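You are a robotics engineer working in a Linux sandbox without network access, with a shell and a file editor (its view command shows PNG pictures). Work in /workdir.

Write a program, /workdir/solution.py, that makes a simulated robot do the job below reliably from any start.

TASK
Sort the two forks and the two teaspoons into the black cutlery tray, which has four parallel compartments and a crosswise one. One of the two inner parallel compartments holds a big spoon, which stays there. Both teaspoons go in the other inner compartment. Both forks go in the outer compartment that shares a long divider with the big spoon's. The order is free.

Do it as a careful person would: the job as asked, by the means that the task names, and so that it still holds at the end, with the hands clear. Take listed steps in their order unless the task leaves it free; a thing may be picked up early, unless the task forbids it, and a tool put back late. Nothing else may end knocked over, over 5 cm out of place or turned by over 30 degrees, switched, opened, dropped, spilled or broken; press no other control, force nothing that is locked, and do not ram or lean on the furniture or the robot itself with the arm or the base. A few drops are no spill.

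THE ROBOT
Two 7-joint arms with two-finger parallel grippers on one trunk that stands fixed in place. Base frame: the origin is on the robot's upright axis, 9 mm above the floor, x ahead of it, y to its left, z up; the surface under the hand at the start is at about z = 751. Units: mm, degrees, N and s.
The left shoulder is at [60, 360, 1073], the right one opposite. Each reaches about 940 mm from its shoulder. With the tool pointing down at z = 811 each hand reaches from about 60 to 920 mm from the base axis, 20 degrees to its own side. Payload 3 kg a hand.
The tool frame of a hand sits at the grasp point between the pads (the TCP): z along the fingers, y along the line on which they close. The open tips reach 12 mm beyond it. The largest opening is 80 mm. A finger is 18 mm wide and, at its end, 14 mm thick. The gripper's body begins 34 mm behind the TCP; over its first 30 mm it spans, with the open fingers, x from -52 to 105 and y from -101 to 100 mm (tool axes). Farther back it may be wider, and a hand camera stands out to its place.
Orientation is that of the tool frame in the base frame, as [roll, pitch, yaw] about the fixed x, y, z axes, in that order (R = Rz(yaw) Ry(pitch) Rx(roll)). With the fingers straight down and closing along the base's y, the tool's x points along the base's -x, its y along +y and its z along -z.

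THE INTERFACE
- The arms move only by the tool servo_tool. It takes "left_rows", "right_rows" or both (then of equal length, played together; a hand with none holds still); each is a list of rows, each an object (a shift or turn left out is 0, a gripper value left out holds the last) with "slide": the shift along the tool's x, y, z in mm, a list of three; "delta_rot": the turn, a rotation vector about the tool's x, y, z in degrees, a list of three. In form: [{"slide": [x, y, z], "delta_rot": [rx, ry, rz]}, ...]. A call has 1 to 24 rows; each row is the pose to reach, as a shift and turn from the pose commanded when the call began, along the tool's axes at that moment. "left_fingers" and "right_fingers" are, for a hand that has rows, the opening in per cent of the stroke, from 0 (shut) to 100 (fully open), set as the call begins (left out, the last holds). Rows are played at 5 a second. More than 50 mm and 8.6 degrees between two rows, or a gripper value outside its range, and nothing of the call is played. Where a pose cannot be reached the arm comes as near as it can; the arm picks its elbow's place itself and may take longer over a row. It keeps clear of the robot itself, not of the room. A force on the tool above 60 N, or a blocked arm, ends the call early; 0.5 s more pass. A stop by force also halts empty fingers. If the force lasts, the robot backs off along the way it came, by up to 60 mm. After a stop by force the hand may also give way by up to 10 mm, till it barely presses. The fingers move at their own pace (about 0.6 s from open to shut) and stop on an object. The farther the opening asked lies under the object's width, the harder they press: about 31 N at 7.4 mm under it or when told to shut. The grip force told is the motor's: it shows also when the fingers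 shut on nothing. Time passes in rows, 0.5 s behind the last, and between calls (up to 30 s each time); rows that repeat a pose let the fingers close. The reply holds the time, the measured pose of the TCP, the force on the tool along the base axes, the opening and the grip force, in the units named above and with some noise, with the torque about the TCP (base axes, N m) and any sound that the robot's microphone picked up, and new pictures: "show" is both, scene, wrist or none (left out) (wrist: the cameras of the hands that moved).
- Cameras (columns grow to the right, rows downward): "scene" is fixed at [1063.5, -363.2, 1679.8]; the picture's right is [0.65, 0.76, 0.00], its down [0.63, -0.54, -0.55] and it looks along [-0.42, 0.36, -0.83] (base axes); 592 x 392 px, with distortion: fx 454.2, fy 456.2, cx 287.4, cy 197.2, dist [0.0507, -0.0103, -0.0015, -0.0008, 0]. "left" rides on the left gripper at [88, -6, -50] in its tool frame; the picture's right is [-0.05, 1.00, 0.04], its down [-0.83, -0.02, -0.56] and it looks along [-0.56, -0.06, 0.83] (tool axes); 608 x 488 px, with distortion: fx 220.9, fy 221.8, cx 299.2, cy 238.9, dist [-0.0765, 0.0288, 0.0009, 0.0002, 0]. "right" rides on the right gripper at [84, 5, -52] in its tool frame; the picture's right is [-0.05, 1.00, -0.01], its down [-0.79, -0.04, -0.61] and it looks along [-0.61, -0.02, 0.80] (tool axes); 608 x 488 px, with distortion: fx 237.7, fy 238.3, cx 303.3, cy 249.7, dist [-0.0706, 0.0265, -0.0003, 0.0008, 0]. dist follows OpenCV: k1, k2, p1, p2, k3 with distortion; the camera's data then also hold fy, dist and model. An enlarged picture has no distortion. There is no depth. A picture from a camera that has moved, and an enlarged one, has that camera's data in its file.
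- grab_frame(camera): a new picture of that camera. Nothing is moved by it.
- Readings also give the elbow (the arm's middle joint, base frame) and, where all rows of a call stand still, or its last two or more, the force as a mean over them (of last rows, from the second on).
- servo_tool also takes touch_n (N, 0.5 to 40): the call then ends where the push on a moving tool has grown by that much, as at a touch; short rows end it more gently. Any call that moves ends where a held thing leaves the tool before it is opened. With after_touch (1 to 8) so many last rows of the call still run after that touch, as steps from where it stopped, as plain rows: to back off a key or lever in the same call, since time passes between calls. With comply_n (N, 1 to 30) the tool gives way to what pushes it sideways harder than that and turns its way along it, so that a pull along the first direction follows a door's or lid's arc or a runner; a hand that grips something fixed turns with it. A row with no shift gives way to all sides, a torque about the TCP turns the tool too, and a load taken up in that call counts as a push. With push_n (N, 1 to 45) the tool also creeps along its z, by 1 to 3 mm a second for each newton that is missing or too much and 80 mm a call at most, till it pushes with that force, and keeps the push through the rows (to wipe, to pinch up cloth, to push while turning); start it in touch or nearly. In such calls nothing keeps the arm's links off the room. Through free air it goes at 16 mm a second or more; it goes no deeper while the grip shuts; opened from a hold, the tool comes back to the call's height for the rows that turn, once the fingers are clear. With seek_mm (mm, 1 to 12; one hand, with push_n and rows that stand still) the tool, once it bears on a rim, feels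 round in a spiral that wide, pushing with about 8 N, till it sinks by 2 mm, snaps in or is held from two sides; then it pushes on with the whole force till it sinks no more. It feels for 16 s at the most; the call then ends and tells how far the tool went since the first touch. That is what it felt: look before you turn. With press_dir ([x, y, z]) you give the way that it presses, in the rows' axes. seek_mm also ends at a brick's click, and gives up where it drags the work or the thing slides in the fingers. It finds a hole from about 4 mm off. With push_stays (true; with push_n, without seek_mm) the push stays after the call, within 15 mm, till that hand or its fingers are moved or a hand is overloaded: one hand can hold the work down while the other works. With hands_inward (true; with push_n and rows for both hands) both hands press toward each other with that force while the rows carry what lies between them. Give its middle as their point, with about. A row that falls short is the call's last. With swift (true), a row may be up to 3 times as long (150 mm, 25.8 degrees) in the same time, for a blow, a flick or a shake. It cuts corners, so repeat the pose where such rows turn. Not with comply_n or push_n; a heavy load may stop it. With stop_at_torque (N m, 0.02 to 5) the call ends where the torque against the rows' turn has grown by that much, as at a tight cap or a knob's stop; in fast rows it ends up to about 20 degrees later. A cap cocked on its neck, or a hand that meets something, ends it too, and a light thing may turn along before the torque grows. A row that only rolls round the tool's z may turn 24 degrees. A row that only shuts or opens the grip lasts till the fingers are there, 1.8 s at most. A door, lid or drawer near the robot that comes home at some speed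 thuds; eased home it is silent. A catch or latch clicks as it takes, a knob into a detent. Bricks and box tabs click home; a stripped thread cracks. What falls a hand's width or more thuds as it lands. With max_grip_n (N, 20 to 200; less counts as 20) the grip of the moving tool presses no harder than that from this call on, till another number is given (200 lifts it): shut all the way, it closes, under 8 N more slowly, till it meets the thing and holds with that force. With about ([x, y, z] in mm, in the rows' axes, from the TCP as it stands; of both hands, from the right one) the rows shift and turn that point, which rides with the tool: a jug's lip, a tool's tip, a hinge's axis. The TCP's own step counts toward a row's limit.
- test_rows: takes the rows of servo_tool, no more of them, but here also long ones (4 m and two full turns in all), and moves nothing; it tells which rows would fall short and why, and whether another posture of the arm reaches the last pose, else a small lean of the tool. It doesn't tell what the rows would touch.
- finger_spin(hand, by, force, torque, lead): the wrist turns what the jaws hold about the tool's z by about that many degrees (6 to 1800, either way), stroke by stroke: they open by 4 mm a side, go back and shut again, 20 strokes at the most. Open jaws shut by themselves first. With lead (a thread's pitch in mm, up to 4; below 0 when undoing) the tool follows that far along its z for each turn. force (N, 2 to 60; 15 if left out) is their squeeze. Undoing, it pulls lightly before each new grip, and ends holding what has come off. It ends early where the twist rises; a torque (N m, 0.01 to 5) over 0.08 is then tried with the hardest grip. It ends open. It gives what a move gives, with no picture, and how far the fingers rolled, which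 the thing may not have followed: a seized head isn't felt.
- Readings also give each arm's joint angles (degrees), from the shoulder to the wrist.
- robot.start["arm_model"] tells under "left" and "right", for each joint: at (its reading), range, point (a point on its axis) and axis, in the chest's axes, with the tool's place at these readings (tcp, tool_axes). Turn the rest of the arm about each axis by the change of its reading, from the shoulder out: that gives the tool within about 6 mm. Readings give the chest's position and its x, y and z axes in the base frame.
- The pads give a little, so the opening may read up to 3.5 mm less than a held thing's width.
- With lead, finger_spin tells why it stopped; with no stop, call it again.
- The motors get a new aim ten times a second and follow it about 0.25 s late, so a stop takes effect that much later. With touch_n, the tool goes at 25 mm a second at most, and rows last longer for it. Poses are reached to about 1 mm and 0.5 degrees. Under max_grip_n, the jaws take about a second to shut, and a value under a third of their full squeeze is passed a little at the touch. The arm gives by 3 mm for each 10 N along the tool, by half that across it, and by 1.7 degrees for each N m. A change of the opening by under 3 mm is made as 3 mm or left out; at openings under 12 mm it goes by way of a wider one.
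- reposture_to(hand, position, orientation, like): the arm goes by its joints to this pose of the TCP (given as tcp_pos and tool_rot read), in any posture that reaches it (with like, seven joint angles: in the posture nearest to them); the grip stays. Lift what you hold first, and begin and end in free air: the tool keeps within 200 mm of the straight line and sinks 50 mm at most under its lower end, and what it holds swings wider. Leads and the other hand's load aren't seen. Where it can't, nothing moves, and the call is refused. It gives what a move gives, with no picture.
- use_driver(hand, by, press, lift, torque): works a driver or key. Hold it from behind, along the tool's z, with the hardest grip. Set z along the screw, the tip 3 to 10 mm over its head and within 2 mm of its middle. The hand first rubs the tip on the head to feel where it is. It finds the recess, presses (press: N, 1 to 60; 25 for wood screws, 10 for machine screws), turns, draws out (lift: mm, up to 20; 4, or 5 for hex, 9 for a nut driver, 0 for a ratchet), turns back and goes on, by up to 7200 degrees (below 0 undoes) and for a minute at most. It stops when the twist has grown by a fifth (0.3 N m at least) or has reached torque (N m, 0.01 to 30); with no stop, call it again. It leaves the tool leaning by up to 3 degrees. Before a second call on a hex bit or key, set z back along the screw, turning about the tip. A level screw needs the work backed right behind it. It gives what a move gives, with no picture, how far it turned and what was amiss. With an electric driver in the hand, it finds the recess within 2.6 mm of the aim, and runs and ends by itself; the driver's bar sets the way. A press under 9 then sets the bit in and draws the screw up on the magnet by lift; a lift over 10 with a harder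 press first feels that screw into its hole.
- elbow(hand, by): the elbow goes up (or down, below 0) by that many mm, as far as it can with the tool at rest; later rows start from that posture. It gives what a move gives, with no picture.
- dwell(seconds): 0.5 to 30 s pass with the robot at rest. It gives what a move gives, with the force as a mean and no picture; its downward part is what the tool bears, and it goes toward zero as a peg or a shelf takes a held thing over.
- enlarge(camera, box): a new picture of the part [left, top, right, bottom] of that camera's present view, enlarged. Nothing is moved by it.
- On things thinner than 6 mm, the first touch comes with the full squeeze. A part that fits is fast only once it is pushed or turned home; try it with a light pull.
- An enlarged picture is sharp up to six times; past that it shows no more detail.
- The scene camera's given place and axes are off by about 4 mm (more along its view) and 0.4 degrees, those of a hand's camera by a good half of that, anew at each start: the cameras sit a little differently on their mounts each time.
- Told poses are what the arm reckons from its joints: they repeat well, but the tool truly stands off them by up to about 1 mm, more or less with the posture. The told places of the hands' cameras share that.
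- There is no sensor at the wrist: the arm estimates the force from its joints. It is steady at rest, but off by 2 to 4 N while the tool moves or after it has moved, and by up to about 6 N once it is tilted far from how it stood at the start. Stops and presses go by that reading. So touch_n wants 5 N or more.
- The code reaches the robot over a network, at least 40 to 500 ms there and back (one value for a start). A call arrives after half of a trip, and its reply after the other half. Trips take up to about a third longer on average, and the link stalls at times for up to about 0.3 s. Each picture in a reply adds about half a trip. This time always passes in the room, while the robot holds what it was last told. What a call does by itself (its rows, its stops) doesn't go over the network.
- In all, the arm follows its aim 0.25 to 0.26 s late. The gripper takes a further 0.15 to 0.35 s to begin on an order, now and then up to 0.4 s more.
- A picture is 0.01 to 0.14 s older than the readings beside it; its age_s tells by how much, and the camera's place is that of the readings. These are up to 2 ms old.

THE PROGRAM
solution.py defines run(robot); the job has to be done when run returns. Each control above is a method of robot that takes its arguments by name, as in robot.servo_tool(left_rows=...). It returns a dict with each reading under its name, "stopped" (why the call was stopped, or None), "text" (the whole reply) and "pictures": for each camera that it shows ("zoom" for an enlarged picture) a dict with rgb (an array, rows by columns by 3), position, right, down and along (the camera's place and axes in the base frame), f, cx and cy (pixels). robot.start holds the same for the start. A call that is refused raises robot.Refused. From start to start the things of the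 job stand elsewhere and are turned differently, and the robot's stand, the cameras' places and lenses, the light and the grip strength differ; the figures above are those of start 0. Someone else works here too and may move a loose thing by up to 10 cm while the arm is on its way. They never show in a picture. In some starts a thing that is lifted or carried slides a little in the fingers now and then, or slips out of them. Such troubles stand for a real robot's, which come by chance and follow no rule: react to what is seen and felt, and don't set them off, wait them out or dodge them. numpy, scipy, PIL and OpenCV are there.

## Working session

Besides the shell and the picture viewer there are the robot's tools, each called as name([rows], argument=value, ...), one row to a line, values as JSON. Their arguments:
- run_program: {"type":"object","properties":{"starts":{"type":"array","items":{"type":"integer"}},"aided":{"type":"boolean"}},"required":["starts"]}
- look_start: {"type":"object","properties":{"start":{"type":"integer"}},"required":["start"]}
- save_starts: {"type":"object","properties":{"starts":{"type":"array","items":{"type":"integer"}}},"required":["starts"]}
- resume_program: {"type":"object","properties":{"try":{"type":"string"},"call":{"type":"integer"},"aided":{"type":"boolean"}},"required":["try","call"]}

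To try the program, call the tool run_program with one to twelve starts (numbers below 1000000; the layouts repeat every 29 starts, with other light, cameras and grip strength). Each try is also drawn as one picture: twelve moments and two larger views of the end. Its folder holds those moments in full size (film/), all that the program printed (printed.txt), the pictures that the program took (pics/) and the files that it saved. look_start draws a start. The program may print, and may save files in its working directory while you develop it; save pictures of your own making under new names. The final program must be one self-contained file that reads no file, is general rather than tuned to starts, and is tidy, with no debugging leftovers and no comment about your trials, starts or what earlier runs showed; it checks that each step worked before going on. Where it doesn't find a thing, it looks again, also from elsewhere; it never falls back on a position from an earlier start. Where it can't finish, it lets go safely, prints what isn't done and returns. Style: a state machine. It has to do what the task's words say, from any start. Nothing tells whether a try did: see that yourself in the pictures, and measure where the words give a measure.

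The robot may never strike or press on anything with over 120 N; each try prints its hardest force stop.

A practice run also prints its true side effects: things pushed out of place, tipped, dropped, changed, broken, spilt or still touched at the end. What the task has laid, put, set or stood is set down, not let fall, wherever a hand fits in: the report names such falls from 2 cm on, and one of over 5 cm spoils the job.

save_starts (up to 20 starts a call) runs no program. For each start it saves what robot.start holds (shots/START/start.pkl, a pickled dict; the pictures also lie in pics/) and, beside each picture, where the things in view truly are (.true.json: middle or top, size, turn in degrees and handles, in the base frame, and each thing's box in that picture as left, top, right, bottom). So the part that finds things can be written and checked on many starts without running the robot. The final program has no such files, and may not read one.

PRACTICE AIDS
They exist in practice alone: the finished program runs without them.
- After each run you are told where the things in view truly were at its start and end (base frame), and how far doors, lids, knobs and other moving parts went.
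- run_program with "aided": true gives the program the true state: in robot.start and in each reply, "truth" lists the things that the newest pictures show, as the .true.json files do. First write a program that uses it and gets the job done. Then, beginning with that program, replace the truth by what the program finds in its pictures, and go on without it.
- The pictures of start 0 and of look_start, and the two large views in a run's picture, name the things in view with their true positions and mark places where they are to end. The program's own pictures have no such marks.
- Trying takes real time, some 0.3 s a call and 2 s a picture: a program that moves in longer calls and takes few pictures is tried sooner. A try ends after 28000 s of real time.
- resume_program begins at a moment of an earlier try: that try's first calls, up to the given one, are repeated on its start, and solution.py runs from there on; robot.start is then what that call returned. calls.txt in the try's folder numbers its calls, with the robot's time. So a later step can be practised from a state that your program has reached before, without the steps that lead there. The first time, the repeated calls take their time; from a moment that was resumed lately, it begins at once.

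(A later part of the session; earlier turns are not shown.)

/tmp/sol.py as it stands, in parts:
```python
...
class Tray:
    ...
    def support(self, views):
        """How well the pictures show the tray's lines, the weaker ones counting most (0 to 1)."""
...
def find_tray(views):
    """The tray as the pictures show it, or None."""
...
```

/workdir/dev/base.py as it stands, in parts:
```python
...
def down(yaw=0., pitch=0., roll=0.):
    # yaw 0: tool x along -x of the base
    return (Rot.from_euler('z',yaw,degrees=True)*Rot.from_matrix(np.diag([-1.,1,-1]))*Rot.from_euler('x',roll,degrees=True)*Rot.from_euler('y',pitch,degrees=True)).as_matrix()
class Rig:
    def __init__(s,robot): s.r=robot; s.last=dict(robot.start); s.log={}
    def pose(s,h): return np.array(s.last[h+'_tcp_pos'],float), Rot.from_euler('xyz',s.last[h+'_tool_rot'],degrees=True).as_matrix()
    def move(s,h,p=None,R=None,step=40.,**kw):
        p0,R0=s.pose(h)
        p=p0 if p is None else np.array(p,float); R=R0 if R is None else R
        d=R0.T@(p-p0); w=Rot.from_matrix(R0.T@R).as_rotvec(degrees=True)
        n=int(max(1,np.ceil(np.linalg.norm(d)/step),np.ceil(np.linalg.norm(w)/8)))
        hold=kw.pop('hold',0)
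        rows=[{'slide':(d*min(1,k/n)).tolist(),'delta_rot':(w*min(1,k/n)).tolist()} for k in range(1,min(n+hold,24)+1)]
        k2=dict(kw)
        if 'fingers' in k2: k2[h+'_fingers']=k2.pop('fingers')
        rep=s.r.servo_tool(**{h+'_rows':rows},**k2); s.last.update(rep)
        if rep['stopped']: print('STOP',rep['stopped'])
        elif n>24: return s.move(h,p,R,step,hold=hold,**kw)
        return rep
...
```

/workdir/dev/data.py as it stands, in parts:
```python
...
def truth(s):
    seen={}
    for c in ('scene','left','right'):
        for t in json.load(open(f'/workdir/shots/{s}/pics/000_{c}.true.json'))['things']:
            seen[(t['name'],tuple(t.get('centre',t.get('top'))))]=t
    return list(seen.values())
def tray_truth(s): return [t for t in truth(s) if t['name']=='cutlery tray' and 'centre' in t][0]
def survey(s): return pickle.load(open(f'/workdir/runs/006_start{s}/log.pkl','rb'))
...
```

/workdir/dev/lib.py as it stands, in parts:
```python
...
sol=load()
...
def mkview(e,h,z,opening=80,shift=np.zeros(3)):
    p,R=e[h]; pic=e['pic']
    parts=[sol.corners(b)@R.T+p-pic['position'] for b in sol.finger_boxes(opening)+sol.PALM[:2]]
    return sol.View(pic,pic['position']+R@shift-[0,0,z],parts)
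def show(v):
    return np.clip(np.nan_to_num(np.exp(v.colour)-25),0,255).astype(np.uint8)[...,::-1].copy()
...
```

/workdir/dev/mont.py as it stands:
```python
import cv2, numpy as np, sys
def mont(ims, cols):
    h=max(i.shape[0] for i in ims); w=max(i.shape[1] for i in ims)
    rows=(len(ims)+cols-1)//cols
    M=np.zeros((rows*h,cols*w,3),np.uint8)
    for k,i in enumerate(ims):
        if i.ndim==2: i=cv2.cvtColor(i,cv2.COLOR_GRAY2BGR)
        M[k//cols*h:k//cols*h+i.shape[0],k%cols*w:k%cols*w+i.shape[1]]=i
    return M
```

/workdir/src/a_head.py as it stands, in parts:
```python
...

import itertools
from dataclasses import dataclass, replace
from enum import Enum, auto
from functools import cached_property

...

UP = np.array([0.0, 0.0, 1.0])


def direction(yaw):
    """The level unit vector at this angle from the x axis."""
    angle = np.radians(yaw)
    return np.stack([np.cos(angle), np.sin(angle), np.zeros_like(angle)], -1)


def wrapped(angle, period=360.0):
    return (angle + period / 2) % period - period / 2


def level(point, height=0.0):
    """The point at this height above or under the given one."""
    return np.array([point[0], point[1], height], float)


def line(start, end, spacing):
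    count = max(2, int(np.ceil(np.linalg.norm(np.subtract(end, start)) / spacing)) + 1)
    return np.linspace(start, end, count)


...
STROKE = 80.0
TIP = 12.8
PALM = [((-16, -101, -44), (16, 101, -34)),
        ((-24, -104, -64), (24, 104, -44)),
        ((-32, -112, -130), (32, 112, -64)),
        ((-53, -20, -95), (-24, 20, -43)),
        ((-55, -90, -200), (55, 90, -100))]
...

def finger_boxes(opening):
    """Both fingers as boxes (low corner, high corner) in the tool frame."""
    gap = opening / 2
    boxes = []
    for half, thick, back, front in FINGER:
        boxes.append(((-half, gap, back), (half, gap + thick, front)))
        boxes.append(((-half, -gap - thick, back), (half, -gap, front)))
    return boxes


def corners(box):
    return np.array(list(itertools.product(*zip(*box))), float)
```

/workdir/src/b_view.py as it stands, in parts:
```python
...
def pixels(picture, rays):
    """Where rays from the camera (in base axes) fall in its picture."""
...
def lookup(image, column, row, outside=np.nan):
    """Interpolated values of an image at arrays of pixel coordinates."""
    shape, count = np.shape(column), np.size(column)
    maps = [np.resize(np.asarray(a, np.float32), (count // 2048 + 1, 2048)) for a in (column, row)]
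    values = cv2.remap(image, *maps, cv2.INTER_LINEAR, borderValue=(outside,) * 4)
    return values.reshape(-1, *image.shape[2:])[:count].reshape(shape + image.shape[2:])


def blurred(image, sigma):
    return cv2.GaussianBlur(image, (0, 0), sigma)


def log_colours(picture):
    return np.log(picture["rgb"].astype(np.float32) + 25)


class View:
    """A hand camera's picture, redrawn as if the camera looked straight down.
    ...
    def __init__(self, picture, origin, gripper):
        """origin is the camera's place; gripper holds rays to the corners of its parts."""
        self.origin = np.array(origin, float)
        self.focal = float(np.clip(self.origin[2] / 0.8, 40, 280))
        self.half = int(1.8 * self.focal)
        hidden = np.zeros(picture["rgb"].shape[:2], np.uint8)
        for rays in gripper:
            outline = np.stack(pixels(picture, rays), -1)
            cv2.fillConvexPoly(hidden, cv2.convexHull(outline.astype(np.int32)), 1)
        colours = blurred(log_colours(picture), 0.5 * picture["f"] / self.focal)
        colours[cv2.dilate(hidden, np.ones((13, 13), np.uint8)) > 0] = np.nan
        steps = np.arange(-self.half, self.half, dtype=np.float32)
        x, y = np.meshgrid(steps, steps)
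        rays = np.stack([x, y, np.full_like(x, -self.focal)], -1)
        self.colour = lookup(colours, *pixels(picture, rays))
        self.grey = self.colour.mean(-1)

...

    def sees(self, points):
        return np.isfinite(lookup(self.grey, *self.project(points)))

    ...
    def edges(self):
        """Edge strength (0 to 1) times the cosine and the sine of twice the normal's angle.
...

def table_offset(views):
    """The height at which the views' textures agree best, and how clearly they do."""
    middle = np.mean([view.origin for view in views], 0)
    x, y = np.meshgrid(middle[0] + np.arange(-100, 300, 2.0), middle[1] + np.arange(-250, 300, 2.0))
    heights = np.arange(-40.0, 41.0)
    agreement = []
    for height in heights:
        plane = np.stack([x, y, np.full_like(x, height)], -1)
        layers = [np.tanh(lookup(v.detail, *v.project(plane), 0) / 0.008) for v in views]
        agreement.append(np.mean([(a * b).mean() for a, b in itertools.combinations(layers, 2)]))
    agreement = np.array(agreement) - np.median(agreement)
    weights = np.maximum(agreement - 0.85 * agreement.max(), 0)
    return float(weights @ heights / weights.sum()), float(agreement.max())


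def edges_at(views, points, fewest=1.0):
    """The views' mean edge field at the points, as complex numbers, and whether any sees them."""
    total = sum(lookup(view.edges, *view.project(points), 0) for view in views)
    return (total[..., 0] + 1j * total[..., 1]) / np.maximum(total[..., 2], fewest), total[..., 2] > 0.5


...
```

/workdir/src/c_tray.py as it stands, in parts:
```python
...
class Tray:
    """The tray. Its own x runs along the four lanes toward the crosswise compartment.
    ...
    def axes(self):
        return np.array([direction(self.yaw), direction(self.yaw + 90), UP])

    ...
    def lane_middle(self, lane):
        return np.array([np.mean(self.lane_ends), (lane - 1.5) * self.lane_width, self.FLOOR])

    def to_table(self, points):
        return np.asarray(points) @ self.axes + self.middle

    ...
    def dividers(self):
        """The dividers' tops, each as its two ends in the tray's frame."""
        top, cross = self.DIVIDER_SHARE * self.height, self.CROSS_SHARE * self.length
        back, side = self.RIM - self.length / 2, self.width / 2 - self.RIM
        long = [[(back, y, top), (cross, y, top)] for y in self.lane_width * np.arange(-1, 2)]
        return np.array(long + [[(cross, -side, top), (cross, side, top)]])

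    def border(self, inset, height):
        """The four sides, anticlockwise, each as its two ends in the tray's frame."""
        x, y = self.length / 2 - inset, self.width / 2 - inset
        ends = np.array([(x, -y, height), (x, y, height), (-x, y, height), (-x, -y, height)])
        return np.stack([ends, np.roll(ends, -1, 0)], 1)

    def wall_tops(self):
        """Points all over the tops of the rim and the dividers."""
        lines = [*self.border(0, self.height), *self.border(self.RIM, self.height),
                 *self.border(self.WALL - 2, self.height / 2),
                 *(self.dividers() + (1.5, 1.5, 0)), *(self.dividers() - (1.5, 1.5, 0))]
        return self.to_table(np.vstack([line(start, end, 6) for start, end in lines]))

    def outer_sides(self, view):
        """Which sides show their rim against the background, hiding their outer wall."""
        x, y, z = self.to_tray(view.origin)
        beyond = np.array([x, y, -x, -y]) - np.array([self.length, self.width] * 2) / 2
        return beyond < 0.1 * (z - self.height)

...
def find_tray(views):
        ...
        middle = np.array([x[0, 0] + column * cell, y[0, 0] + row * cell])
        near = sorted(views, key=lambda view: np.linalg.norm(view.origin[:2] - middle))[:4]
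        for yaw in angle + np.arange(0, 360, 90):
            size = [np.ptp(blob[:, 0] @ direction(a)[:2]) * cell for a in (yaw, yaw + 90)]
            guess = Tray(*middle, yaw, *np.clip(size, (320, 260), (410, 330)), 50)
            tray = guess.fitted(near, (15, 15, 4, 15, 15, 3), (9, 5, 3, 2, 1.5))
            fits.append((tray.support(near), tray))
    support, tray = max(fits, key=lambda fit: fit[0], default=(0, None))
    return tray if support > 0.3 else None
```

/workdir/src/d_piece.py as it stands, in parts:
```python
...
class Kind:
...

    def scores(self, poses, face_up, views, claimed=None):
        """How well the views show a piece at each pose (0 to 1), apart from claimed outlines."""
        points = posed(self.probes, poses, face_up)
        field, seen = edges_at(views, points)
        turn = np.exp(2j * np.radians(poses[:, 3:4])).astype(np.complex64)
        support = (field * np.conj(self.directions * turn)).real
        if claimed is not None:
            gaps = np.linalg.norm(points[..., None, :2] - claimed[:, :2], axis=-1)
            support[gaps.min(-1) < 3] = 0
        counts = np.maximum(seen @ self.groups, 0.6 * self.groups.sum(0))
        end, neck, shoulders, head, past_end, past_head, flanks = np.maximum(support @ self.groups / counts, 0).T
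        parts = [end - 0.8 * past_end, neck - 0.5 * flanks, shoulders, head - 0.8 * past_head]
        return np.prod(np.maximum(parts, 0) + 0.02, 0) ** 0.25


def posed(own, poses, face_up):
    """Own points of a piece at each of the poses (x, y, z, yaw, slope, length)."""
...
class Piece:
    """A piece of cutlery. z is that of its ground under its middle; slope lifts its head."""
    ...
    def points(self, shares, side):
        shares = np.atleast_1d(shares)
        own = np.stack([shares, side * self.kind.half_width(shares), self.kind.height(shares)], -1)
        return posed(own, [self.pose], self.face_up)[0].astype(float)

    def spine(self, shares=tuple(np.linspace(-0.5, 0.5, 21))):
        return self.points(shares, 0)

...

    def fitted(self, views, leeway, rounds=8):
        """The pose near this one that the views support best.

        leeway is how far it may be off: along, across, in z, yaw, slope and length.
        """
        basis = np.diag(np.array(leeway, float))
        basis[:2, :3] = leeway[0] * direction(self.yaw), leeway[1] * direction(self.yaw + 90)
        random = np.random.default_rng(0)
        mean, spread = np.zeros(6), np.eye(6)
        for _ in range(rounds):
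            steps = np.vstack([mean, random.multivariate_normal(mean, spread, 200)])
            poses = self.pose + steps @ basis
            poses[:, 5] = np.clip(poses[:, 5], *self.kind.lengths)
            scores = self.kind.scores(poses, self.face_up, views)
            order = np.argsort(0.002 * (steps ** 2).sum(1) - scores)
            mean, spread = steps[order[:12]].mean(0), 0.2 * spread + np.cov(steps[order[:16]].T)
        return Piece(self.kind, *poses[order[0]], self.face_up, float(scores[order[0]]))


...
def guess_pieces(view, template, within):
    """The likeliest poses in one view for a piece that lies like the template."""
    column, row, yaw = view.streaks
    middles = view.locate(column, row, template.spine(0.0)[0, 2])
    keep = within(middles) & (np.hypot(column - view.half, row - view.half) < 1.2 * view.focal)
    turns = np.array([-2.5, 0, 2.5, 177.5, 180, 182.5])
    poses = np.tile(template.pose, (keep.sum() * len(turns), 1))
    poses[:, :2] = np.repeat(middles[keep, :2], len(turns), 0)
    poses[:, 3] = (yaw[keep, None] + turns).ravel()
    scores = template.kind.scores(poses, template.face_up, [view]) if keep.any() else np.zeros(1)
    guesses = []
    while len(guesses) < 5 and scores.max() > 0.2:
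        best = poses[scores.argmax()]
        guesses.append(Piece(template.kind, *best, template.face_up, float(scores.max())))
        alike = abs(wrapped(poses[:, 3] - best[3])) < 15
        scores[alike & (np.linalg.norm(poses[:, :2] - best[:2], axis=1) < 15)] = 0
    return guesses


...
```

View /workdir/view/a.png

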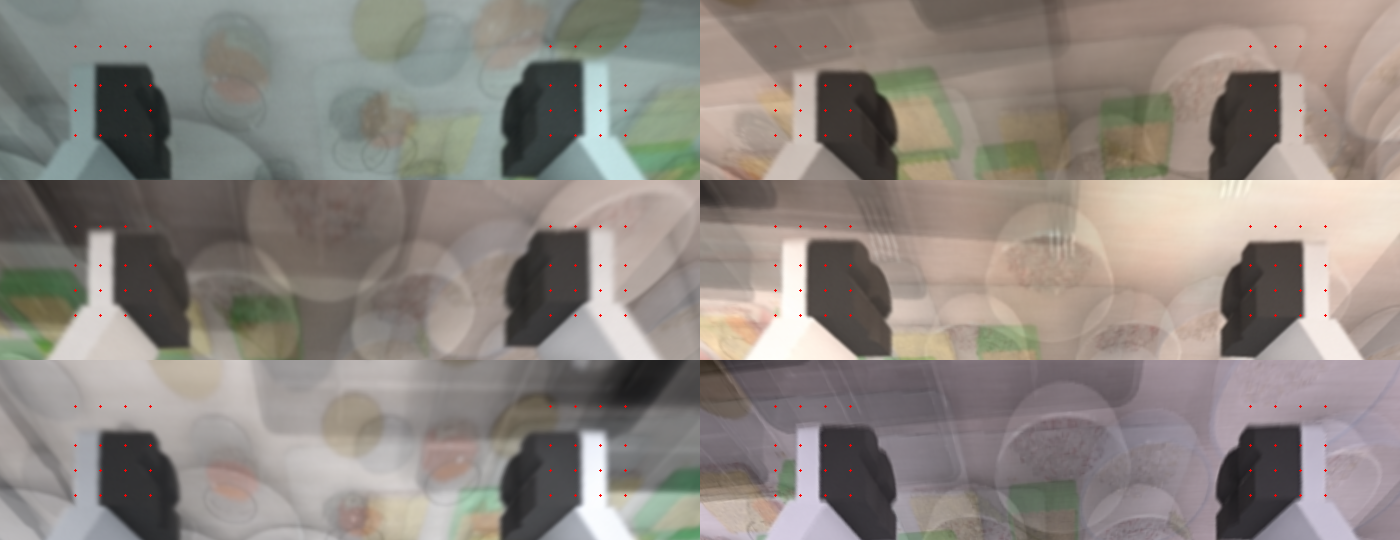

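```bash
cd /workdir; python3 - <<'E'
s=open('src/b_view.py').read()
s=s.replace('def table_offset','''def steepest_rise(profile, places):
    """Where a brightness profile rises most steeply, and by how much per mm."""
    slope = np.gradient(ndimage.gaussian_filter1d(profile, 4), places)
    weights = np.maximum(slope - 0.6 * slope.max(), 1e-12)
    return weights @ places / weights.sum(), slope.max()


def camera_error(shots):
    """How far a hand's camera sits from its told place (tool axes), by the open pads.

    shots holds pictures with the tool's position and rotation. Gives None if the pads'
    borders don't show.
    """
    def palest(y, z):
        face = np.stack(np.broadcast_arrays(PAD_CORNER[0], y, z), -1)
        return np.max([lookup(picture["rgb"].mean(-1, dtype=np.float32),
                              *pixels(picture, face @ turn.T + place - picture["position"]), 0)
                       for picture, place, turn in shots], 0).mean(1)

    span = np.arange(-7, 7, 0.1)
    y, z = PAD_CORNER[1] + span, PAD_CORNER[2] + span
    found = []
    for side in (1, -1):
        back, back_rise = steepest_rise(palest(side * y[:, None], np.linspace(0, 5, 11)), y)
        pad = side * (back - np.linspace(2, 7, 11))
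        tip, tip_rise = steepest_rise(palest(pad, z[:, None]), z)
        if min(back_rise, tip_rise) < 8:
            return None
        found.append((PAD_CORNER[0], side * back, tip))
    picture, place, turn = shots[0]
    told = turn.T @ (picture["position"] - place)
    scale = 2 * PAD_CORNER[1] / (found[0][1] - found[1][1])
    return PAD_CORNER * (1, 0, 1) + scale * (told - np.mean(found, 0)) - told


def table_offset''')
open('src/b_view.py','w').write(s)
s=open('src/a_head.py').read()
s=s.replace('''

def finger_boxes''','''# Where a black pad meets the pale finger at its end, on the camera's side, when open.
PAD_CORNER = np.array([8.75, 48.5, 9.0])


def finger_boxes''',1)
open('src/a_head.py','w').write(s)
E
cat > dev/t.py <<'E'
from lib import *
rows=[]
for s in S:
    L=survey(s); T=tray_truth(s); z=T['foot_top_z'][0]
    for h in('left','right'):
        E=[L[f'{h}{k}'] for k in range(4)]
        d=sol.camera_error([(e['pic'],*e[h]) for e in E])
        V=[mkview(e,h,z,shift=d) for e in E]
        o,q=sol.table_offset(V[1:])
        for v in V: v.origin[2]-=o
        tr=sol.find_tray(V)
        rows.append([*d,o,tr.x-T['centre'][0],tr.y-T['centre'][1],sol.wrapped(tr.yaw-T['yaw']-90),tr.length-T['size'][1],tr.width-T['size'][0],tr.height-T['size'][2],tr.support(V)])
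        print(s,h[0],np.array(rows[-1]))
print(np.mean(rows,0)); print(np.std(rows,0))
E
python3 dev/t.py
```

```text
1 l [-2.59  0.46  4.37 -1.88 -1.34 -1.19 -0.76  2.28  0.3  -0.19  0.88]
1 r [ 1.62  1.16 -3.39  1.15 -0.21  2.26 -0.67 -8.1  -2.13 -0.87  0.9 ]
2 l [ 1.71 -0.17 -4.04  1.72  0.69 -0.43  0.63 -2.35 -2.62  0.12  0.82]
2 r [-2.21  0.39  2.48 -0.43  1.17 -0.43  0.2   0.22 -1.42  0.98  0.83]
3 l [ 0.8  -0.38  0.03 -0.46 -3.08 -0.56  0.11 -1.42 -2.12  0.81  0.86]
3 r [-2.86  1.76  3.26 -1.18 -1.38  0.05  0.55 -1.48 -2.64  1.97  0.79]
4 l [ 3.62  1.25 -3.2   0.01 -2.2  -0.28 -0.22 -0.43 -1.01 -0.45  0.91]
4 r [-0.13 -0.7   0.31  0.21  0.14 -0.43  0.13  0.14 -0.64  0.72  0.87]
5 l [-3.77 -0.62  4.42 -1.13  2.07  2.78 -0.21 -6.71 -1.54  0.83  0.9 ]
5 r [-0.45  2.24 -0.01 -0.95  0.68 -6.93 -0.31  9.48  0.04 -3.75  0.48]
6 l [-1.69 -0.97  0.53  0.95  1.6  -3.18  0.24 -7.78 -1.9   0.44  0.92]
6 r [ -0.07   0.47  -0.79   0.67   2.63  -1.97   0.54  -2.62 -10.06  -0.78   0.82]
7 l [-0.51 -0.95 -1.37  1.11 -0.67 -1.18  0.34  0.2  -1.76 -1.01  0.86]
7 r [  -3.11    2.31    1.35   -1.97    0.08   -7.08 -179.53    8.09    0.36   -0.38    0.57]
11 l [ 3.73  0.65 -1.58 -0.65  4.2  -0.57 -0.59 -7.33 -2.45  1.54  0.87]
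11 r [ 0.54 -1.45 -2.36 -1.62  0.77 -0.51 -0.69 -6.92 -1.8   0.89  0.87]
13 l [-1.4  -0.64  1.01 -1.46  0.42 -4.    0.36 -6.15 -1.75  0.93  0.93]
13 r [ 0.76  2.08  0.66 -0.57  3.08 -2.14  0.07 -1.96 -1.   -1.01  0.88]
16 l [ 0.86 -2.1  -0.3  -1.16 -0.29  1.15 -0.09 -0.87 -1.96  0.11  0.84]
16 r [-2.12 -0.26  1.98 -0.12 -0.36  0.57 -0.31 -0.61 -1.85  1.26  0.86]
[-0.36  0.23  0.17 -0.39  0.4  -1.2  -9.01 -1.72 -1.9   0.11  0.83]
[ 2.07  1.24  2.36  1.05  1.73  2.48 39.12  4.66  2.07  1.23  0.11]
```

```bash
cd /workdir; python3 - <<'E'
s=open('src/a_head.py').read()
s=s.replace("PAD_CORNER = np.array([8.75, 48.5, 9.0])","PAD_CORNER = np.array([8.75, 48.65, 8.9])")
open('src/a_head.py','w').write(s)
s=open('src/b_view.py').read()
a=s.index('        self.focal = float'); b=s.index('    def sees')
s=s[:a]+'''        self.focal = float(np.clip(self.origin[2] / 0.8, 40, 1.2 * picture["f"]))
        hidden = np.zeros(picture["rgb"].shape[:2], np.uint8)
        for rays in gripper:
            outline = np.stack(pixels(picture, rays), -1)
            cv2.fillConvexPoly(hidden, cv2.convexHull(outline.astype(np.int32)), 1)
        colours = blurred(log_colours(picture), 0.5 * picture["f"] / self.focal)
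        colours[cv2.dilate(hidden, np.ones((13, 13), np.uint8)) > 0] = np.nan

        def drawn(x, y):
            rays = np.stack([x, y, np.full_like(x, -self.focal)], -1)
            return lookup(colours, *pixels(picture, rays))

        coarse = np.meshgrid(*[np.linspace(-1.8, 1.8, 73) * self.focal] * 2)
        shown = np.isfinite(drawn(*coarse)[..., 0])
        shown[36, 36] = True
        steps = [np.arange(c[shown].min() - 12, c[shown].max() + 12, dtype=np.float32) for c in coarse]
        self.corner = steps[0][0], steps[1][0]
        self.colour = drawn(*np.meshgrid(*steps))
        self.grey = self.colour.mean(-1)

    def project(self, points):
        rays = np.asarray(points, np.float32) - self.origin.astype(np.float32)
        scale = self.focal / np.maximum(-rays[..., 2], 1)
        return rays[..., 0] * scale - self.corner[0], rays[..., 1] * scale - self.corner[1]

    def locate(self, column, row, height):
        """The points at this height that these pixels show."""
        scale = (self.origin[2] - height) / self.focal
        return np.stack([self.origin[0] + (column + self.corner[0]) * scale,
                         self.origin[1] + (row + self.corner[1]) * scale,
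                         np.full(np.shape(column), height)], -1)

'''+s[b:]
s=s.replace('''

def steepest_rise''','''
    def without(self, lines):
        """A copy of the view with no edges along these level lines."""
        other = copy.copy(self)
        other.__dict__.pop("streaks", None)
        other.edges = self.edges.copy()
        for ends in lines:
            start, end = np.round(self.project(ends)).T.astype(int).tolist()
            mask = cv2.line(np.zeros(self.grey.shape, np.uint8), start, end, 1, 5) > 0
            span = ends[1] - ends[0]
            own = -direction(2 * np.degrees(np.arctan2(span[1], span[0])))
            other.edges[mask] -= np.maximum(other.edges[mask] @ own, 0)[:, None] * own
        return other


def steepest_rise''',1)
open('src/b_view.py','w').write(s)
s=open('src/a_head.py').read().replace('import itertools','import copy\nimport itertools').replace('from functools import cached_property','from functools import cache, cached_property')
open('src/a_head.py','w').write(s)
s=open('src/c_tray.py').read()
s=s.replace('''    def outer_sides''','''    def top_lines(self):
        """The lines of the rim and the dividers that could pass for a handle's edges."""
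        return self.to_table([*self.border(1, self.height), *self.border(self.RIM - 1, self.height),
                              *self.dividers()])

    def outer_sides''').replace("support > 0.3 else","support > 0.62 else")
open('src/c_tray.py','w').write(s)
s=open('src/d_piece.py').read()
s=s.replace("(np.hypot(column - view.half, row - view.half) < 1.2 * view.focal)","(np.linalg.norm(middles - view.origin, axis=1) < 1.5 * view.origin[2])")
s=s.replace("def scores(self, poses, face_up, views, claimed=None):","def scores(self, poses, face_up, views, claimed=None, parts=slice(None)):")
s=s.replace('''        parts = [end - 0.8 * past_end, neck - 0.5 * flanks, shoulders, head - 0.8 * past_head]
        return np.prod(np.maximum(parts, 0) + 0.02, 0) ** 0.25
''','''        evidence = [end - 0.8 * past_end, neck - 0.5 * flanks, shoulders, head - 0.8 * past_head]
        return np.exp(np.log(np.maximum(evidence, 0) + 0.02)[parts].mean(0))
''')
s=s.replace('''        random = np.random.default_rng(0)
''','''        seen = edges_at(views, posed(self.kind.probes, [self.pose], self.face_up)[0])[1]
        parts = (seen @ self.kind.groups > 0.6 * self.kind.groups.sum(0))[:4]
        if parts.sum() < 2 or not partly:
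            parts = slice(None)
        random = np.random.default_rng(0)
''').replace("def fitted(self, views, leeway, rounds=8):","def fitted(self, views, leeway, rounds=8, partly=False):").replace("scores = self.kind.scores(poses, self.face_up, views)\n","scores = self.kind.scores(poses, self.face_up, views, parts=parts)\n")
s=s.replace('''yaw, slope and length.
        """''','''yaw, slope and length.
        With partly, the parts of it that are out of sight don't count.
        """''')
open('src/d_piece.py','w').write(s)
E
cat > src/e_arm.py <<'E'
# ------------------------------------------------------------------- the arms

@dataclass(frozen=True)
class Pose:
    """A pose of the tool. At no roll and no pitch the fingers point straight down.

    heading points from the camera toward the fingers and counts whole turns of the
    wrist. Roll leans the hand along its closing line; pitch raises the camera's side.
    """

    x: float
    y: float
    z: float
    heading: float
    roll: float = 0.0
    pitch: float = 0.0

    @property
    def values(self):
        return np.array([self.x, self.y, self.z, self.heading, self.roll, self.pitch], float)

    @property
    def place(self):
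        return self.values[:3]

    @property
    def turn(self):
        angles = (self.heading, -self.roll, self.pitch)
        return Rotation.from_euler("ZXY", angles, degrees=True).as_matrix() * (-1, 1, -1)

    def raised(self, by):
        return replace(self, z=self.z + by)

    def shifted(self, by):
        return Pose(*(self.place + by), self.heading, self.roll, self.pitch)


class Arm:
    """One arm with its gripper and camera. readings is shared with the other arm."""

    SPARE_REACH = 7.0
    MOST_ROWS = 24
    MOST_TURN = 7.0

    def __init__(self, robot, name, readings):
        self.robot, self.name, self.readings = robot, name, readings
        self.side = 1 if name == "left" else -1
        self.table_seen = self.table_felt = ROUGH_TABLE_HEIGHT
        self.camera_error = np.zeros(3)

        model = robot.start["arm_model"][name]
        shoulder, _, _, elbow, _, wrist, _ = np.array(model["point"])
        self.shoulder = readings["chest position"] + shoulder @ np.array(readings["chest axes"])
        self.reach = np.linalg.norm(elbow - shoulder) + np.linalg.norm(wrist - elbow) - self.SPARE_REACH
        x, y, z = np.array(model["tool_axes"]) @ (wrist - model["tcp"])
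        self.wrist_aside, self.wrist_behind = np.hypot(x, y), -z
        self.twist_sense = -np.sign(np.dot(model["axis"][6], model["tool_axes"][2]))
        self.twist_range = np.sort(self.twist_sense * np.array(model["range"][6]))
        self.easy_posture = list(model["at"])

        place, turn = self.base_pose
        self.camera = dict(robot.start["pictures"][name])
        self.camera["position"] = (self.camera["position"] - place) @ turn
        self.camera.update({axis: self.camera[axis] @ turn for axis in ("right", "down", "along")})
        lens = self.camera["position"]
        self.body = PALM + [(lens - (14, 19, 34), lens + (28, 19, 10)), ((24, -19, -95), lens + (0, 19, -12))]

    def reading(self, what):
        return self.readings[f"{self.name}_{what}"]

    @property
    def width(self):
        return self.reading("width")

    @property
    def base_pose(self):
        turn = Rotation.from_euler("xyz", self.reading("tool_rot"), degrees=True)
        return np.array(self.reading("tcp_pos"), float), turn.as_matrix()

    @property
    def pose(self):
        place, turn = self.base_pose
        heading, lean, pitch = Rotation.from_matrix(turn * (-1, 1, -1)).as_euler("ZXY", degrees=True)
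        rough = self.bearing(place) + self.twist_sense * self.reading("joint angles")[6]
        return Pose(*(place - self.table_felt * UP), rough + wrapped(heading - rough), -lean, pitch)

    # What the arm can reach.

    def bearing(self, point):
        return np.degrees(np.arctan2(point[1] - self.shoulder[1], point[0] - self.shoulder[0]))

    def overreach(self, pose):
        """By how much the wrist would be too far from the shoulder; below 0 it is in reach."""
        x, y, z = (self.shoulder - self.table_felt * UP - pose.place) @ pose.turn
        return np.hypot(np.hypot(x, y) - self.wrist_aside, z + self.wrist_behind) - self.reach

    def in_reach(self, pose, spare=0.0):
        """The pose, drawn toward the shoulder as far as needed."""
        for _ in range(3):
            pose = pose.shifted(-direction(self.bearing(pose.place)) * max(self.overreach(pose) + spare, 0))
        return pose

    def twisted_to(self, pose):
        """The pose with its heading in the wrist's range, or None if it has none there."""
        bearing = self.bearing(pose.place - self.wrist_behind * pose.turn[:, 2])
        twist = wrapped(pose.heading - bearing - self.twist_range.mean())
        if abs(twist) > np.ptp(self.twist_range) / 2 - 12 - 0.4 * np.hypot(pose.roll, pose.pitch):
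            return None
        return replace(pose, heading=bearing + self.twist_range.mean() + twist)

    def lowest(self, pose, opening, tops, finger_margin):
        """How low the tool may come down at this pose without touching any of the tops."""
        tops = tops[np.linalg.norm((tops - pose.place)[:, :2], axis=1) < 170]
        turn = pose.turn
        local = (tops - pose.place) @ turn
        up = np.where(abs(turn[2]) < 1e-6, 1e-6, turn[2])
        lift = -np.inf
        for boxes, aside, under in ((self.body, 5, 2), (finger_boxes(opening), finger_margin, 0.5)):
            low, high = np.array(boxes, float).transpose(1, 0, 2)[:, :, None]
            first, second = (low - (aside, aside, 0) - local) / up, (high + (aside, aside, 0) - local) / up
            enter, leave = np.minimum(first, second).max(-1), np.maximum(first, second).min(-1)
            lift = max(lift, under - enter[enter < leave].min(initial=np.inf))
        return pose.z + lift

    # Moving.

    def play(self, poses, opening=None, **options):
        """One call of the servo through these poses. Tells whether it ran to its end."""
        now = self.pose
        rows = [{"slide": ((pose.place - now.place) @ now.turn).tolist(),
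                 "delta_rot": Rotation.from_matrix(now.turn.T @ pose.turn).as_rotvec(degrees=True).tolist()}
                for pose in poses]
        if opening is not None:
            options[f"{self.name}_fingers"] = float(np.clip(100 * opening / STROKE, 0, 100))
        reply = self.robot.servo_tool(**{f"{self.name}_rows": rows}, **options)
        self.readings.update(reply)
        return not reply["stopped"]

    def move(self, goal, step=40.0, **options):
        """Go straight to the goal, by so many mm a row. Tells whether the tool got there."""
        start = self.pose.values
        way = goal.values - start
        count = int(max(np.linalg.norm(way[:3]) / step, abs(way[3:]).sum() / self.MOST_TURN)) + 1
        poses = [self.in_reach(Pose(*(start + way * share))) for share in np.arange(1, count + 1) / count]
        poses += poses[-1:] * (2 if step > 5 else 0)
        for first in range(0, len(poses), self.MOST_ROWS):
            batch = poses[first:first + self.MOST_ROWS]
            if not self.play(batch, **options):
                return False
            miss = self.pose.values - batch[-1].values
            if np.linalg.norm(miss[:3]) > 5 or abs(miss[3:]).max() > 3:
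                return False
        return True

    def grip(self, opening):
        """Set the opening, and wait for the fingers."""
        self.play([self.pose] * 4, opening)

    def rise(self, height):
        """Go straight up to this height, if the tool is below it."""
        return self.pose.z > height - 2 or self.move(replace(self.pose, z=height), 15.0)

    def travel(self, goal, opening=None):
        """Bring the empty hand to a pose in free air, changing the posture if it has to."""
        self.rise(CLEAR_HEIGHT)
        if self.move(goal, opening=opening):
            return True
        self.untangle()
        return self.move(goal, opening=opening)

    def untangle(self):
        """Go back to an easy posture, well above the table."""
        self.rise(220.0)
        place = [self.shoulder[0] + 480, self.shoulder[1], self.table_felt + 300]
        try:
            self.readings.update(self.robot.reposture_to(
                hand=self.name, position=[float(value) for value in place],
                orientation=[180.0, 0.0, 180.0], like=self.easy_posture))
        except self.robot.Refused as refusal:
            print(f"The {self.name} arm keeps its posture: {refusal}")

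    def park(self):
        goal = Pose(self.shoulder[0] + 460, self.shoulder[1] + self.side * 130, 310, 0, 0, 8)
        if np.linalg.norm(self.pose.place - goal.place) > 70:
            self.travel(goal, STROKE)

    # Looking.

    def shot(self):
        """A picture from the hand's camera, with the tool's position and rotation."""
        return self.robot.grab_frame(camera=self.name)["pictures"][self.name], *self.base_pose

    def close_up(self, points):
        """An enlarged shot of the part of the picture that shows these points."""
        pose = self.pose
        found = np.array(pixels(self.camera, (points - pose.place) @ pose.turn - self.camera["position"]))
        size = np.array(self.camera["rgb"].shape[1::-1])
        low = np.clip(found.min(1), 0, size - 100)
        high = np.clip(found.max(1), low + 100, size)
        reply = self.robot.enlarge(camera=self.name, box=[int(value) for value in (*low, *high)])
        return reply["pictures"]["zoom"], *self.base_pose

    def view(self, shot):
        picture, place, turn = shot
        origin = picture["position"] + turn @ self.camera_error
        gripper = [corners(box) @ turn.T + place - origin for box in finger_boxes(self.width) + PALM[:1]]
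        return View(picture, origin - self.table_seen * UP, gripper)

    def look_from(self, target, height, shift=0.0):
        """Bring the camera to this height, where it has the target well in its picture."""
        heading = self.bearing(target)
        lens = level(target, height) + shift - 0.22 * height * direction(heading)
        pose = Pose(*lens, heading, 0, 15)
        self.travel(self.in_reach(pose.shifted(-pose.turn @ self.camera["position"]), 15), STROKE)


E
cat > src/f_plan.py <<'E'
# ------------------------------------------------------------------- planning

@dataclass(frozen=True)
class Hold:
    """How a piece sits in the hand: the tool's place and pitch in the piece's own frame.

    sense is 1 with the head on the camera's side, else -1.
    """

    along: float
    above: float
    pitch: float
    sense: int

    def pose_at(self, piece, roll=0.0):
        own = np.array([[self.along, 0, self.above]]) / piece.length
        return Pose(*posed(own, [piece.pose], True)[0, 0].astype(float), piece.yaw + 90 * (1 + self.sense),
                    roll, self.pitch + self.sense * piece.slope)

    @classmethod
    def between(cls, pose, piece):
        sense = 1 if abs(wrapped(pose.heading - piece.yaw)) > 90 else -1
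        offset = pose.place - piece.middle
        own = complex(offset @ direction(piece.yaw), offset[2]) * np.exp(-1j * np.radians(piece.slope))
        return cls(own.real, own.imag, pose.pitch - sense * piece.slope, sense)


@dataclass(frozen=True)
class Grasp:
    """Where to shut the fingers. With to_ground, they first feel for what the piece lies on."""

    cost: float
    pose: Pose
    opening: float
    to_ground: bool


@dataclass(frozen=True)
class SetDown:
    """Where the held piece meets the lane's floor, and how low the hand may go there."""

    cost: float
    pose: Pose
    lowest: float
    piece: Piece


def strain(arm, pose):
    """The cost of stretching for a pose and for the one above it from which it is approached."""
    over = max(arm.overreach(pose), arm.overreach(pose.raised(CARRY_HEIGHT)))
    return np.inf if over > 0 else 0.12 * max(over + 25, 0)


def tip_depth(pose, opening):
    """How far the fingers' lowest corner is under the tool's point."""
    return -min((corners(box) @ pose.turn[2]).min() for box in finger_boxes(opening)[:2])


class LanePlanner:
    """Finds where in a lane an arm can best set a piece down."""

    END_GAP = 14.0

    def __init__(self, arm, tray, lane, mate_yaw):
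        """mate_yaw is the way that a piece already in the lane points, or None."""
        self.arm, self.tray, self.lane, self.mate_yaw = arm, tray, lane, mate_yaw
        self.tops = tray.wall_tops()
        self.hand_poses = cache(self.hand_poses)

    def hand_poses(self, station, heading, pitch):
        """The poses in reach at a place along the lane, each with its cost, as low as they go."""
        options = []
        for roll in (0, 3, -3, 6, -6, 10, -10):
            place = self.tray.to_table(self.tray.lane_middle(self.lane) + (station, 0, 16))
            pose = Pose(*place, heading, roll, pitch)
            across = self.tray.axes[1]
            pose = self.arm.twisted_to(pose.shifted(across * 26 * (pose.turn[:, 2] @ across)))
            if pose is None or self.arm.overreach(pose) > 5:
                continue
            lowest = self.arm.lowest(pose, HANDLE_WIDTH, self.tops, 0.8)
            pose = replace(pose, z=max(lowest, Tray.FLOOR + tip_depth(pose, HANDLE_WIDTH) - 4))
            options.append((0.25 * abs(roll) + strain(self.arm, pose), pose))
            if options[-1][0] == 0:
                break
        return options

    def best(self, piece, hold, avoid=()):
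        """The best set-down for a piece held this way, away from those that failed; or None."""
        slack = np.ptp(self.tray.lane_ends) / 2 - piece.length / 2
        plans = []
        for way, station in itertools.product((1, -1), range(-120, 121, 6)):
            shift = station - way * hold.along
            if abs(shift) > max(slack - self.END_GAP, 4):
                continue
            yaw = self.tray.yaw + 90 * (1 - way)
            cost = 0.02 * abs(shift) + 0.15 * max(28 - slack + abs(shift), 0)
            if self.mate_yaw is not None and abs(wrapped(yaw - self.mate_yaw)) > 90:
                cost += 2
            for effort, low in self.hand_poses(station, yaw + 90 * (1 + hold.sense), round(hold.pitch)):
                pose = replace(low, z=Tray.FLOOR + hold.above)
                fall = max(low.z - pose.z, 0)
                total = cost + effort + 0.4 * fall + 1.5 * max(fall - 10, 0)
                total += 6 * sum(alike(pose, other) for other in avoid)
                x, y, _ = pose.place - hold.along * direction(yaw)
                plans.append(SetDown(total, pose, low.z, replace(piece, x=x, y=y, z=Tray.FLOOR, yaw=yaw, slope=0)))
        return min((plan for plan in plans if np.isfinite(plan.cost)), key=lambda plan: plan.cost, default=None)


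def alike(a, b):
    return np.linalg.norm((a.place - b.place)[:2]) < 12 and abs(wrapped(a.heading - b.heading)) < 30


def grasp_at(arm, piece, ground, tops, share, sense, pitch, roll, opening):
    """The deepest grasp at this place on the handle with this lean of the hand, or None."""
    handle = piece.spine(share)[0]
    pose = Pose(*handle, piece.yaw + 90 * (1 + sense), roll, pitch + sense * piece.slope)
    pose = arm.twisted_to(pose.shifted(-pose.turn[:, 2] * (TIP - BEST_BITE)))
    if pose is None or not -8 < pose.pitch < 42:
        return None
    on_ground = ground + tip_depth(pose, opening) + GROUND_GAP
    height = max(pose.z, on_ground, arm.lowest(pose, opening, tops, 2.0))
    bite = BEST_BITE + (height - pose.z) * pose.turn[2, 2] - HANDLE_WIDTH / 2 * abs(pose.turn[2, 1])
    to_ground = height < on_ground + 0.5
    if bite < (-1 if to_ground and roll == 0 else 2):
        return None
    pose = replace(pose, z=height)
    cost = 0.4 * (BEST_BITE - bite) + 1.5 * max(5 - bite, 0) + strain(arm, pose)
    return Grasp(cost, pose, opening, to_ground)


def plan_grasp(arm, piece, ground, tops, lanes, avoid=()):
    """The cheapest grasp that also lets the piece be set down in its lane, or None."""
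    def wish(share, sense, pitch, roll, opening):
        return (14 * abs(share - BALANCE_SHARE) + 0.5 * (1 - sense) + 0.15 * abs(pitch)
                + 0.3 * abs(roll) + 0.2 * (24 - opening))

    choices = itertools.product(BALANCE_SHARE - np.arange(0, 0.45, 0.06), (1, -1),
                                (-20, -6, 0, 6, 12, 18, 24, 32), (0, 4, -4, 8, -8, 12, -12, 17, -17), (24, 14))
    set_down = cache(lambda *hold: lanes.best(piece, Hold(*hold)))
    best = None
    for choice in sorted(choices, key=lambda choice: wish(*choice)):
        bound = best.cost if best else np.inf
        if wish(*choice) >= bound:
            break
        grasp = grasp_at(arm, piece, ground, tops, *choice)
        if grasp is None:
            continue
        cost = wish(*choice) + grasp.cost + 4 * sum(alike(grasp.pose, other) for other in avoid)
        hold = Hold.between(grasp.pose, piece)
        plan = set_down(round(hold.along), round(hold.above), round(hold.pitch), hold.sense) if cost < bound else None
        if plan:
            cost += plan.cost + 0.006 * abs(plan.pose.heading - grasp.pose.heading)
            best = replace(grasp, cost=cost) if cost < bound else best
    return best


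E
python3 - <<'E'
s=open('/workdir/src/a_head.py').read()
s=s.replace('''UP = np.array([0.0, 0.0, 1.0])
''','''UP = np.array([0.0, 0.0, 1.0])
ROUGH_TABLE_HEIGHT = 755.0  # in the base frame; only the middle of the search for it
CARRY_HEIGHT = 86.0         # of a carried piece: over the tray and the bowls
CLEAR_HEIGHT = 100.0        # of the empty hand when it moves sideways
HANDLE_WIDTH = 6.0          # where a handle is taken
BALANCE_SHARE = 0.01        # that place, in lengths from the middle toward the head
BEST_BITE = 10.0            # how far the fingertips should reach past the handle
GROUND_GAP = 0.8            # between the fingertips and the ground as they shut
''')
open('/workdir/src/a_head.py','w').write(s)
E
cat > dev/tplan.py <<'E'
from lib import *
class R: pass
for s in range(18):
    r=R(); r.start=start(s); T=truth(s); t=tray_truth(s); z=t['foot_top_z'][0]
    tray=sol.Tray(*t['centre'][:2],t['yaw']+90,t['size'][1]-1,t['size'][0]-2,t['size'][2])
    out=[]
    for h,kind,lane in(('left',sol.FORK,3),('right',sol.TEASPOON,1)):
        arm=sol.Arm(r,h,dict(r.start)); arm.table_felt=z; mate=None
        tops=[tray.wall_tops()]+[np.array([*o['centre'][:2],o['size'][2]])+rr*sol.direction(np.arange(0,360,6.)) for o in T if any(k in o['name'] for k in('bowl','jar')) for rr in np.arange(o['size'][0]/2+3,0,-10)]
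        for p in [p for p in T if p['name']==kind.name]:
            t0=time.time()
            pc=sol.Piece(kind,*p['centre'][:2],0,p['yaw'],0,p['size'][0]); lanes=sol.LanePlanner(arm,tray,lane,mate)
            g=sol.plan_grasp(arm,pc,0,np.vstack(tops),lanes)
            if g is None: out.append('NONE'); continue
            H=sol.Hold.between(g.pose,pc); d=lanes.best(pc,H); mate=d.piece.yaw
            out.append(f'c{g.cost:.0f} s{H.along:.0f} z{H.above:.0f} p{H.pitch:.0f} r{g.pose.roll} R{d.pose.roll} f{d.lowest-d.pose.z:.0f} o{arm.overreach(d.pose):.0f} {time.time()-t0:.0f}s')
    print(s,' | '.join(out))
E
python3 dev/tplan.py
```

```text
0 c2 s2 z14 p0 r0 R0 f1 o-131 0s | c2 s2 z14 p0 r0 R0 f1 o-131 0s | c3 s1 z15 p0 r-4 R0 f-4 o-149 0s | c1 s1 z14 p0 r0 R0 f-2 o-149 0s
1 c4 s2 z16 p0 r-4 R0 f1 o-139 0s | c3 s2 z14 p0 r0 R0 f3 o-139 0s | c1 s1 z14 p0 r0 R0 f-0 o-120 0s | c1 s1 z14 p0 r0 R0 f-0 o-120 0s
2 c2 s2 z16 p0 r0 R0 f-4 o-26 0s | c22 s-79 z14 p6 r0 R0 f-0 o-92 2s | c1 s1 z14 p0 r0 R0 f-5 o-29 0s | c1 s1 z14 p0 r0 R0 f-5 o-29 0s
3 c5 s-9 z15 p0 r0 R0 f-4 o-6 0s | c5 s2 z14 p-6 r0 R0 f-1 o-14 0s | c4 s1 z15 p12 r0 R0 f-0 o-23 0s | c4 s1 z15 p12 r0 R0 f-0 o-23 1s
4 c6 s2 z14 p-6 r0 R0 f3 o-20 0s | c7 s2 z14 p-6 r0 R0 f3 o-20 1s | c2 s2 z14 p-6 r0 R0 f-1 o-24 1s | c3 s2 z14 p-6 r0 R0 f-1 o-24 0s
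5 c4 s-9 z14 p0 r0 R0 f3 o-227 0s | c2 s2 z14 p0 r0 R0 f3 o-231 0s | c2 s1 z14 p0 r0 R0 f3 o-28 0s | c1 s1 z14 p0 r0 R0 f3 o-28 0s
6 c23 s-48 z14 p-6 r0 R-10 f10 o0 1s | c23 s-48 z14 p-6 r0 R-10 f10 o0 1s | c1 s1 z14 p0 r0 R0 f-1 o-100 0s | c0 s1 z14 p0 r0 R0 f-1 o-100 0s
7 c4 s-20 z14 p0 r0 R0 f-1 o-241 0s | c1 s2 z14 p0 r0 R0 f-1 o-252 0s | c2 s1 z17 p0 r0 R0 f-4 o-39 0s | c4 s1 z14 p0 r0 R0 f-1 o-39 0s
8 c4 s2 z17 p6 r0 R0 f-4 o-19 0s | c4 s2 z14 p6 r0 R0 f-1 o-19 0s | c4 s1 z15 p12 r0 R0 f-3 o-25 1s | c4 s1 z15 p12 r0 R0 f-3 o-25 0s
9 c4 s2 z15 p0 r4 R0 f-0 o-14 0s | c3 s2 z14 p0 r0 R0 f1 o-14 0s | c1 s1 z14 p0 r0 R0 f-2 o-25 0s | c1 s1 z14 p0 r0 R0 f-2 o-25 0s
10 c3 s2 z16 p0 r-4 R0 f2 o-167 0s | c2 s2 z14 p0 r0 R0 f4 o-167 0s | c3 s1 z14 p0 r0 R0 f4 o-128 0s | c2 s1 z14 p0 r0 R0 f4 o-128 0s
11 c2 s2 z16 p0 r0 R0 f-4 o-235 0s | c2 s2 z14 p0 r0 R0 f-2 o-235 0s | c1 s1 z16 p0 r0 R0 f-4 o-106 0s | c0 s1 z14 p0 r0 R0 f-2 o-106 0s
12 c38 s-32 z16 p-6 r4 R-10 f16 o1 2s | c34 s-43 z14 p0 r0 R-10 f17 o1 2s | c1 s1 z14 p0 r0 R0 f1 o-140 0s | c2 s1 z14 p0 r0 R0 f1 o-140 0s
13 c19 s2 z19 p-6 r4 R-10 f10 o-0 1s | c20 s2 z18 p-6 r-8 R-10 f11 o-0 0s | c1 s1 z14 p0 r0 R0 f-2 o-57 0s | c1 s1 z14 p0 r0 R0 f-2 o-57 0s
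14 c0 s2 z14 p0 r0 R0 f-3 o-101 0s | c1 s2 z14 p0 r0 R0 f-3 o-101 0s | c1 s1 z14 p0 r0 R0 f-5 o-146 0s | c1 s1 z14 p0 r0 R0 f-5 o-146 0s
15 c3 s2 z15 p0 r4 R0 f-0 o-104 0s | c2 s2 z14 p0 r0 R0 f1 o-103 0s | c0 s1 z14 p0 r0 R0 f-2 o-183 0s | c2 s1 z14 p0 r0 R0 f-2 o-183 0s
16 c4 s2 z15 p6 r0 R-3 f3 o-23 0s | c5 s2 z14 p0 r0 R3 f3 o-8 0s | c1 s1 z14 p0 r0 R0 f1 o-42 0s | c1 s1 z14 p0 r0 R0 f1 o-42 0s
17 c20 s-79 z14 p6 r0 R0 f5 o-65 1s | c3 s2 z14 p0 r0 R0 f3 o-122 0s | c1 s1 z14 p0 r0 R0 f3 o-43 0s | c2 s1 z14 p0 r0 R0 f3 o-43 0s
```

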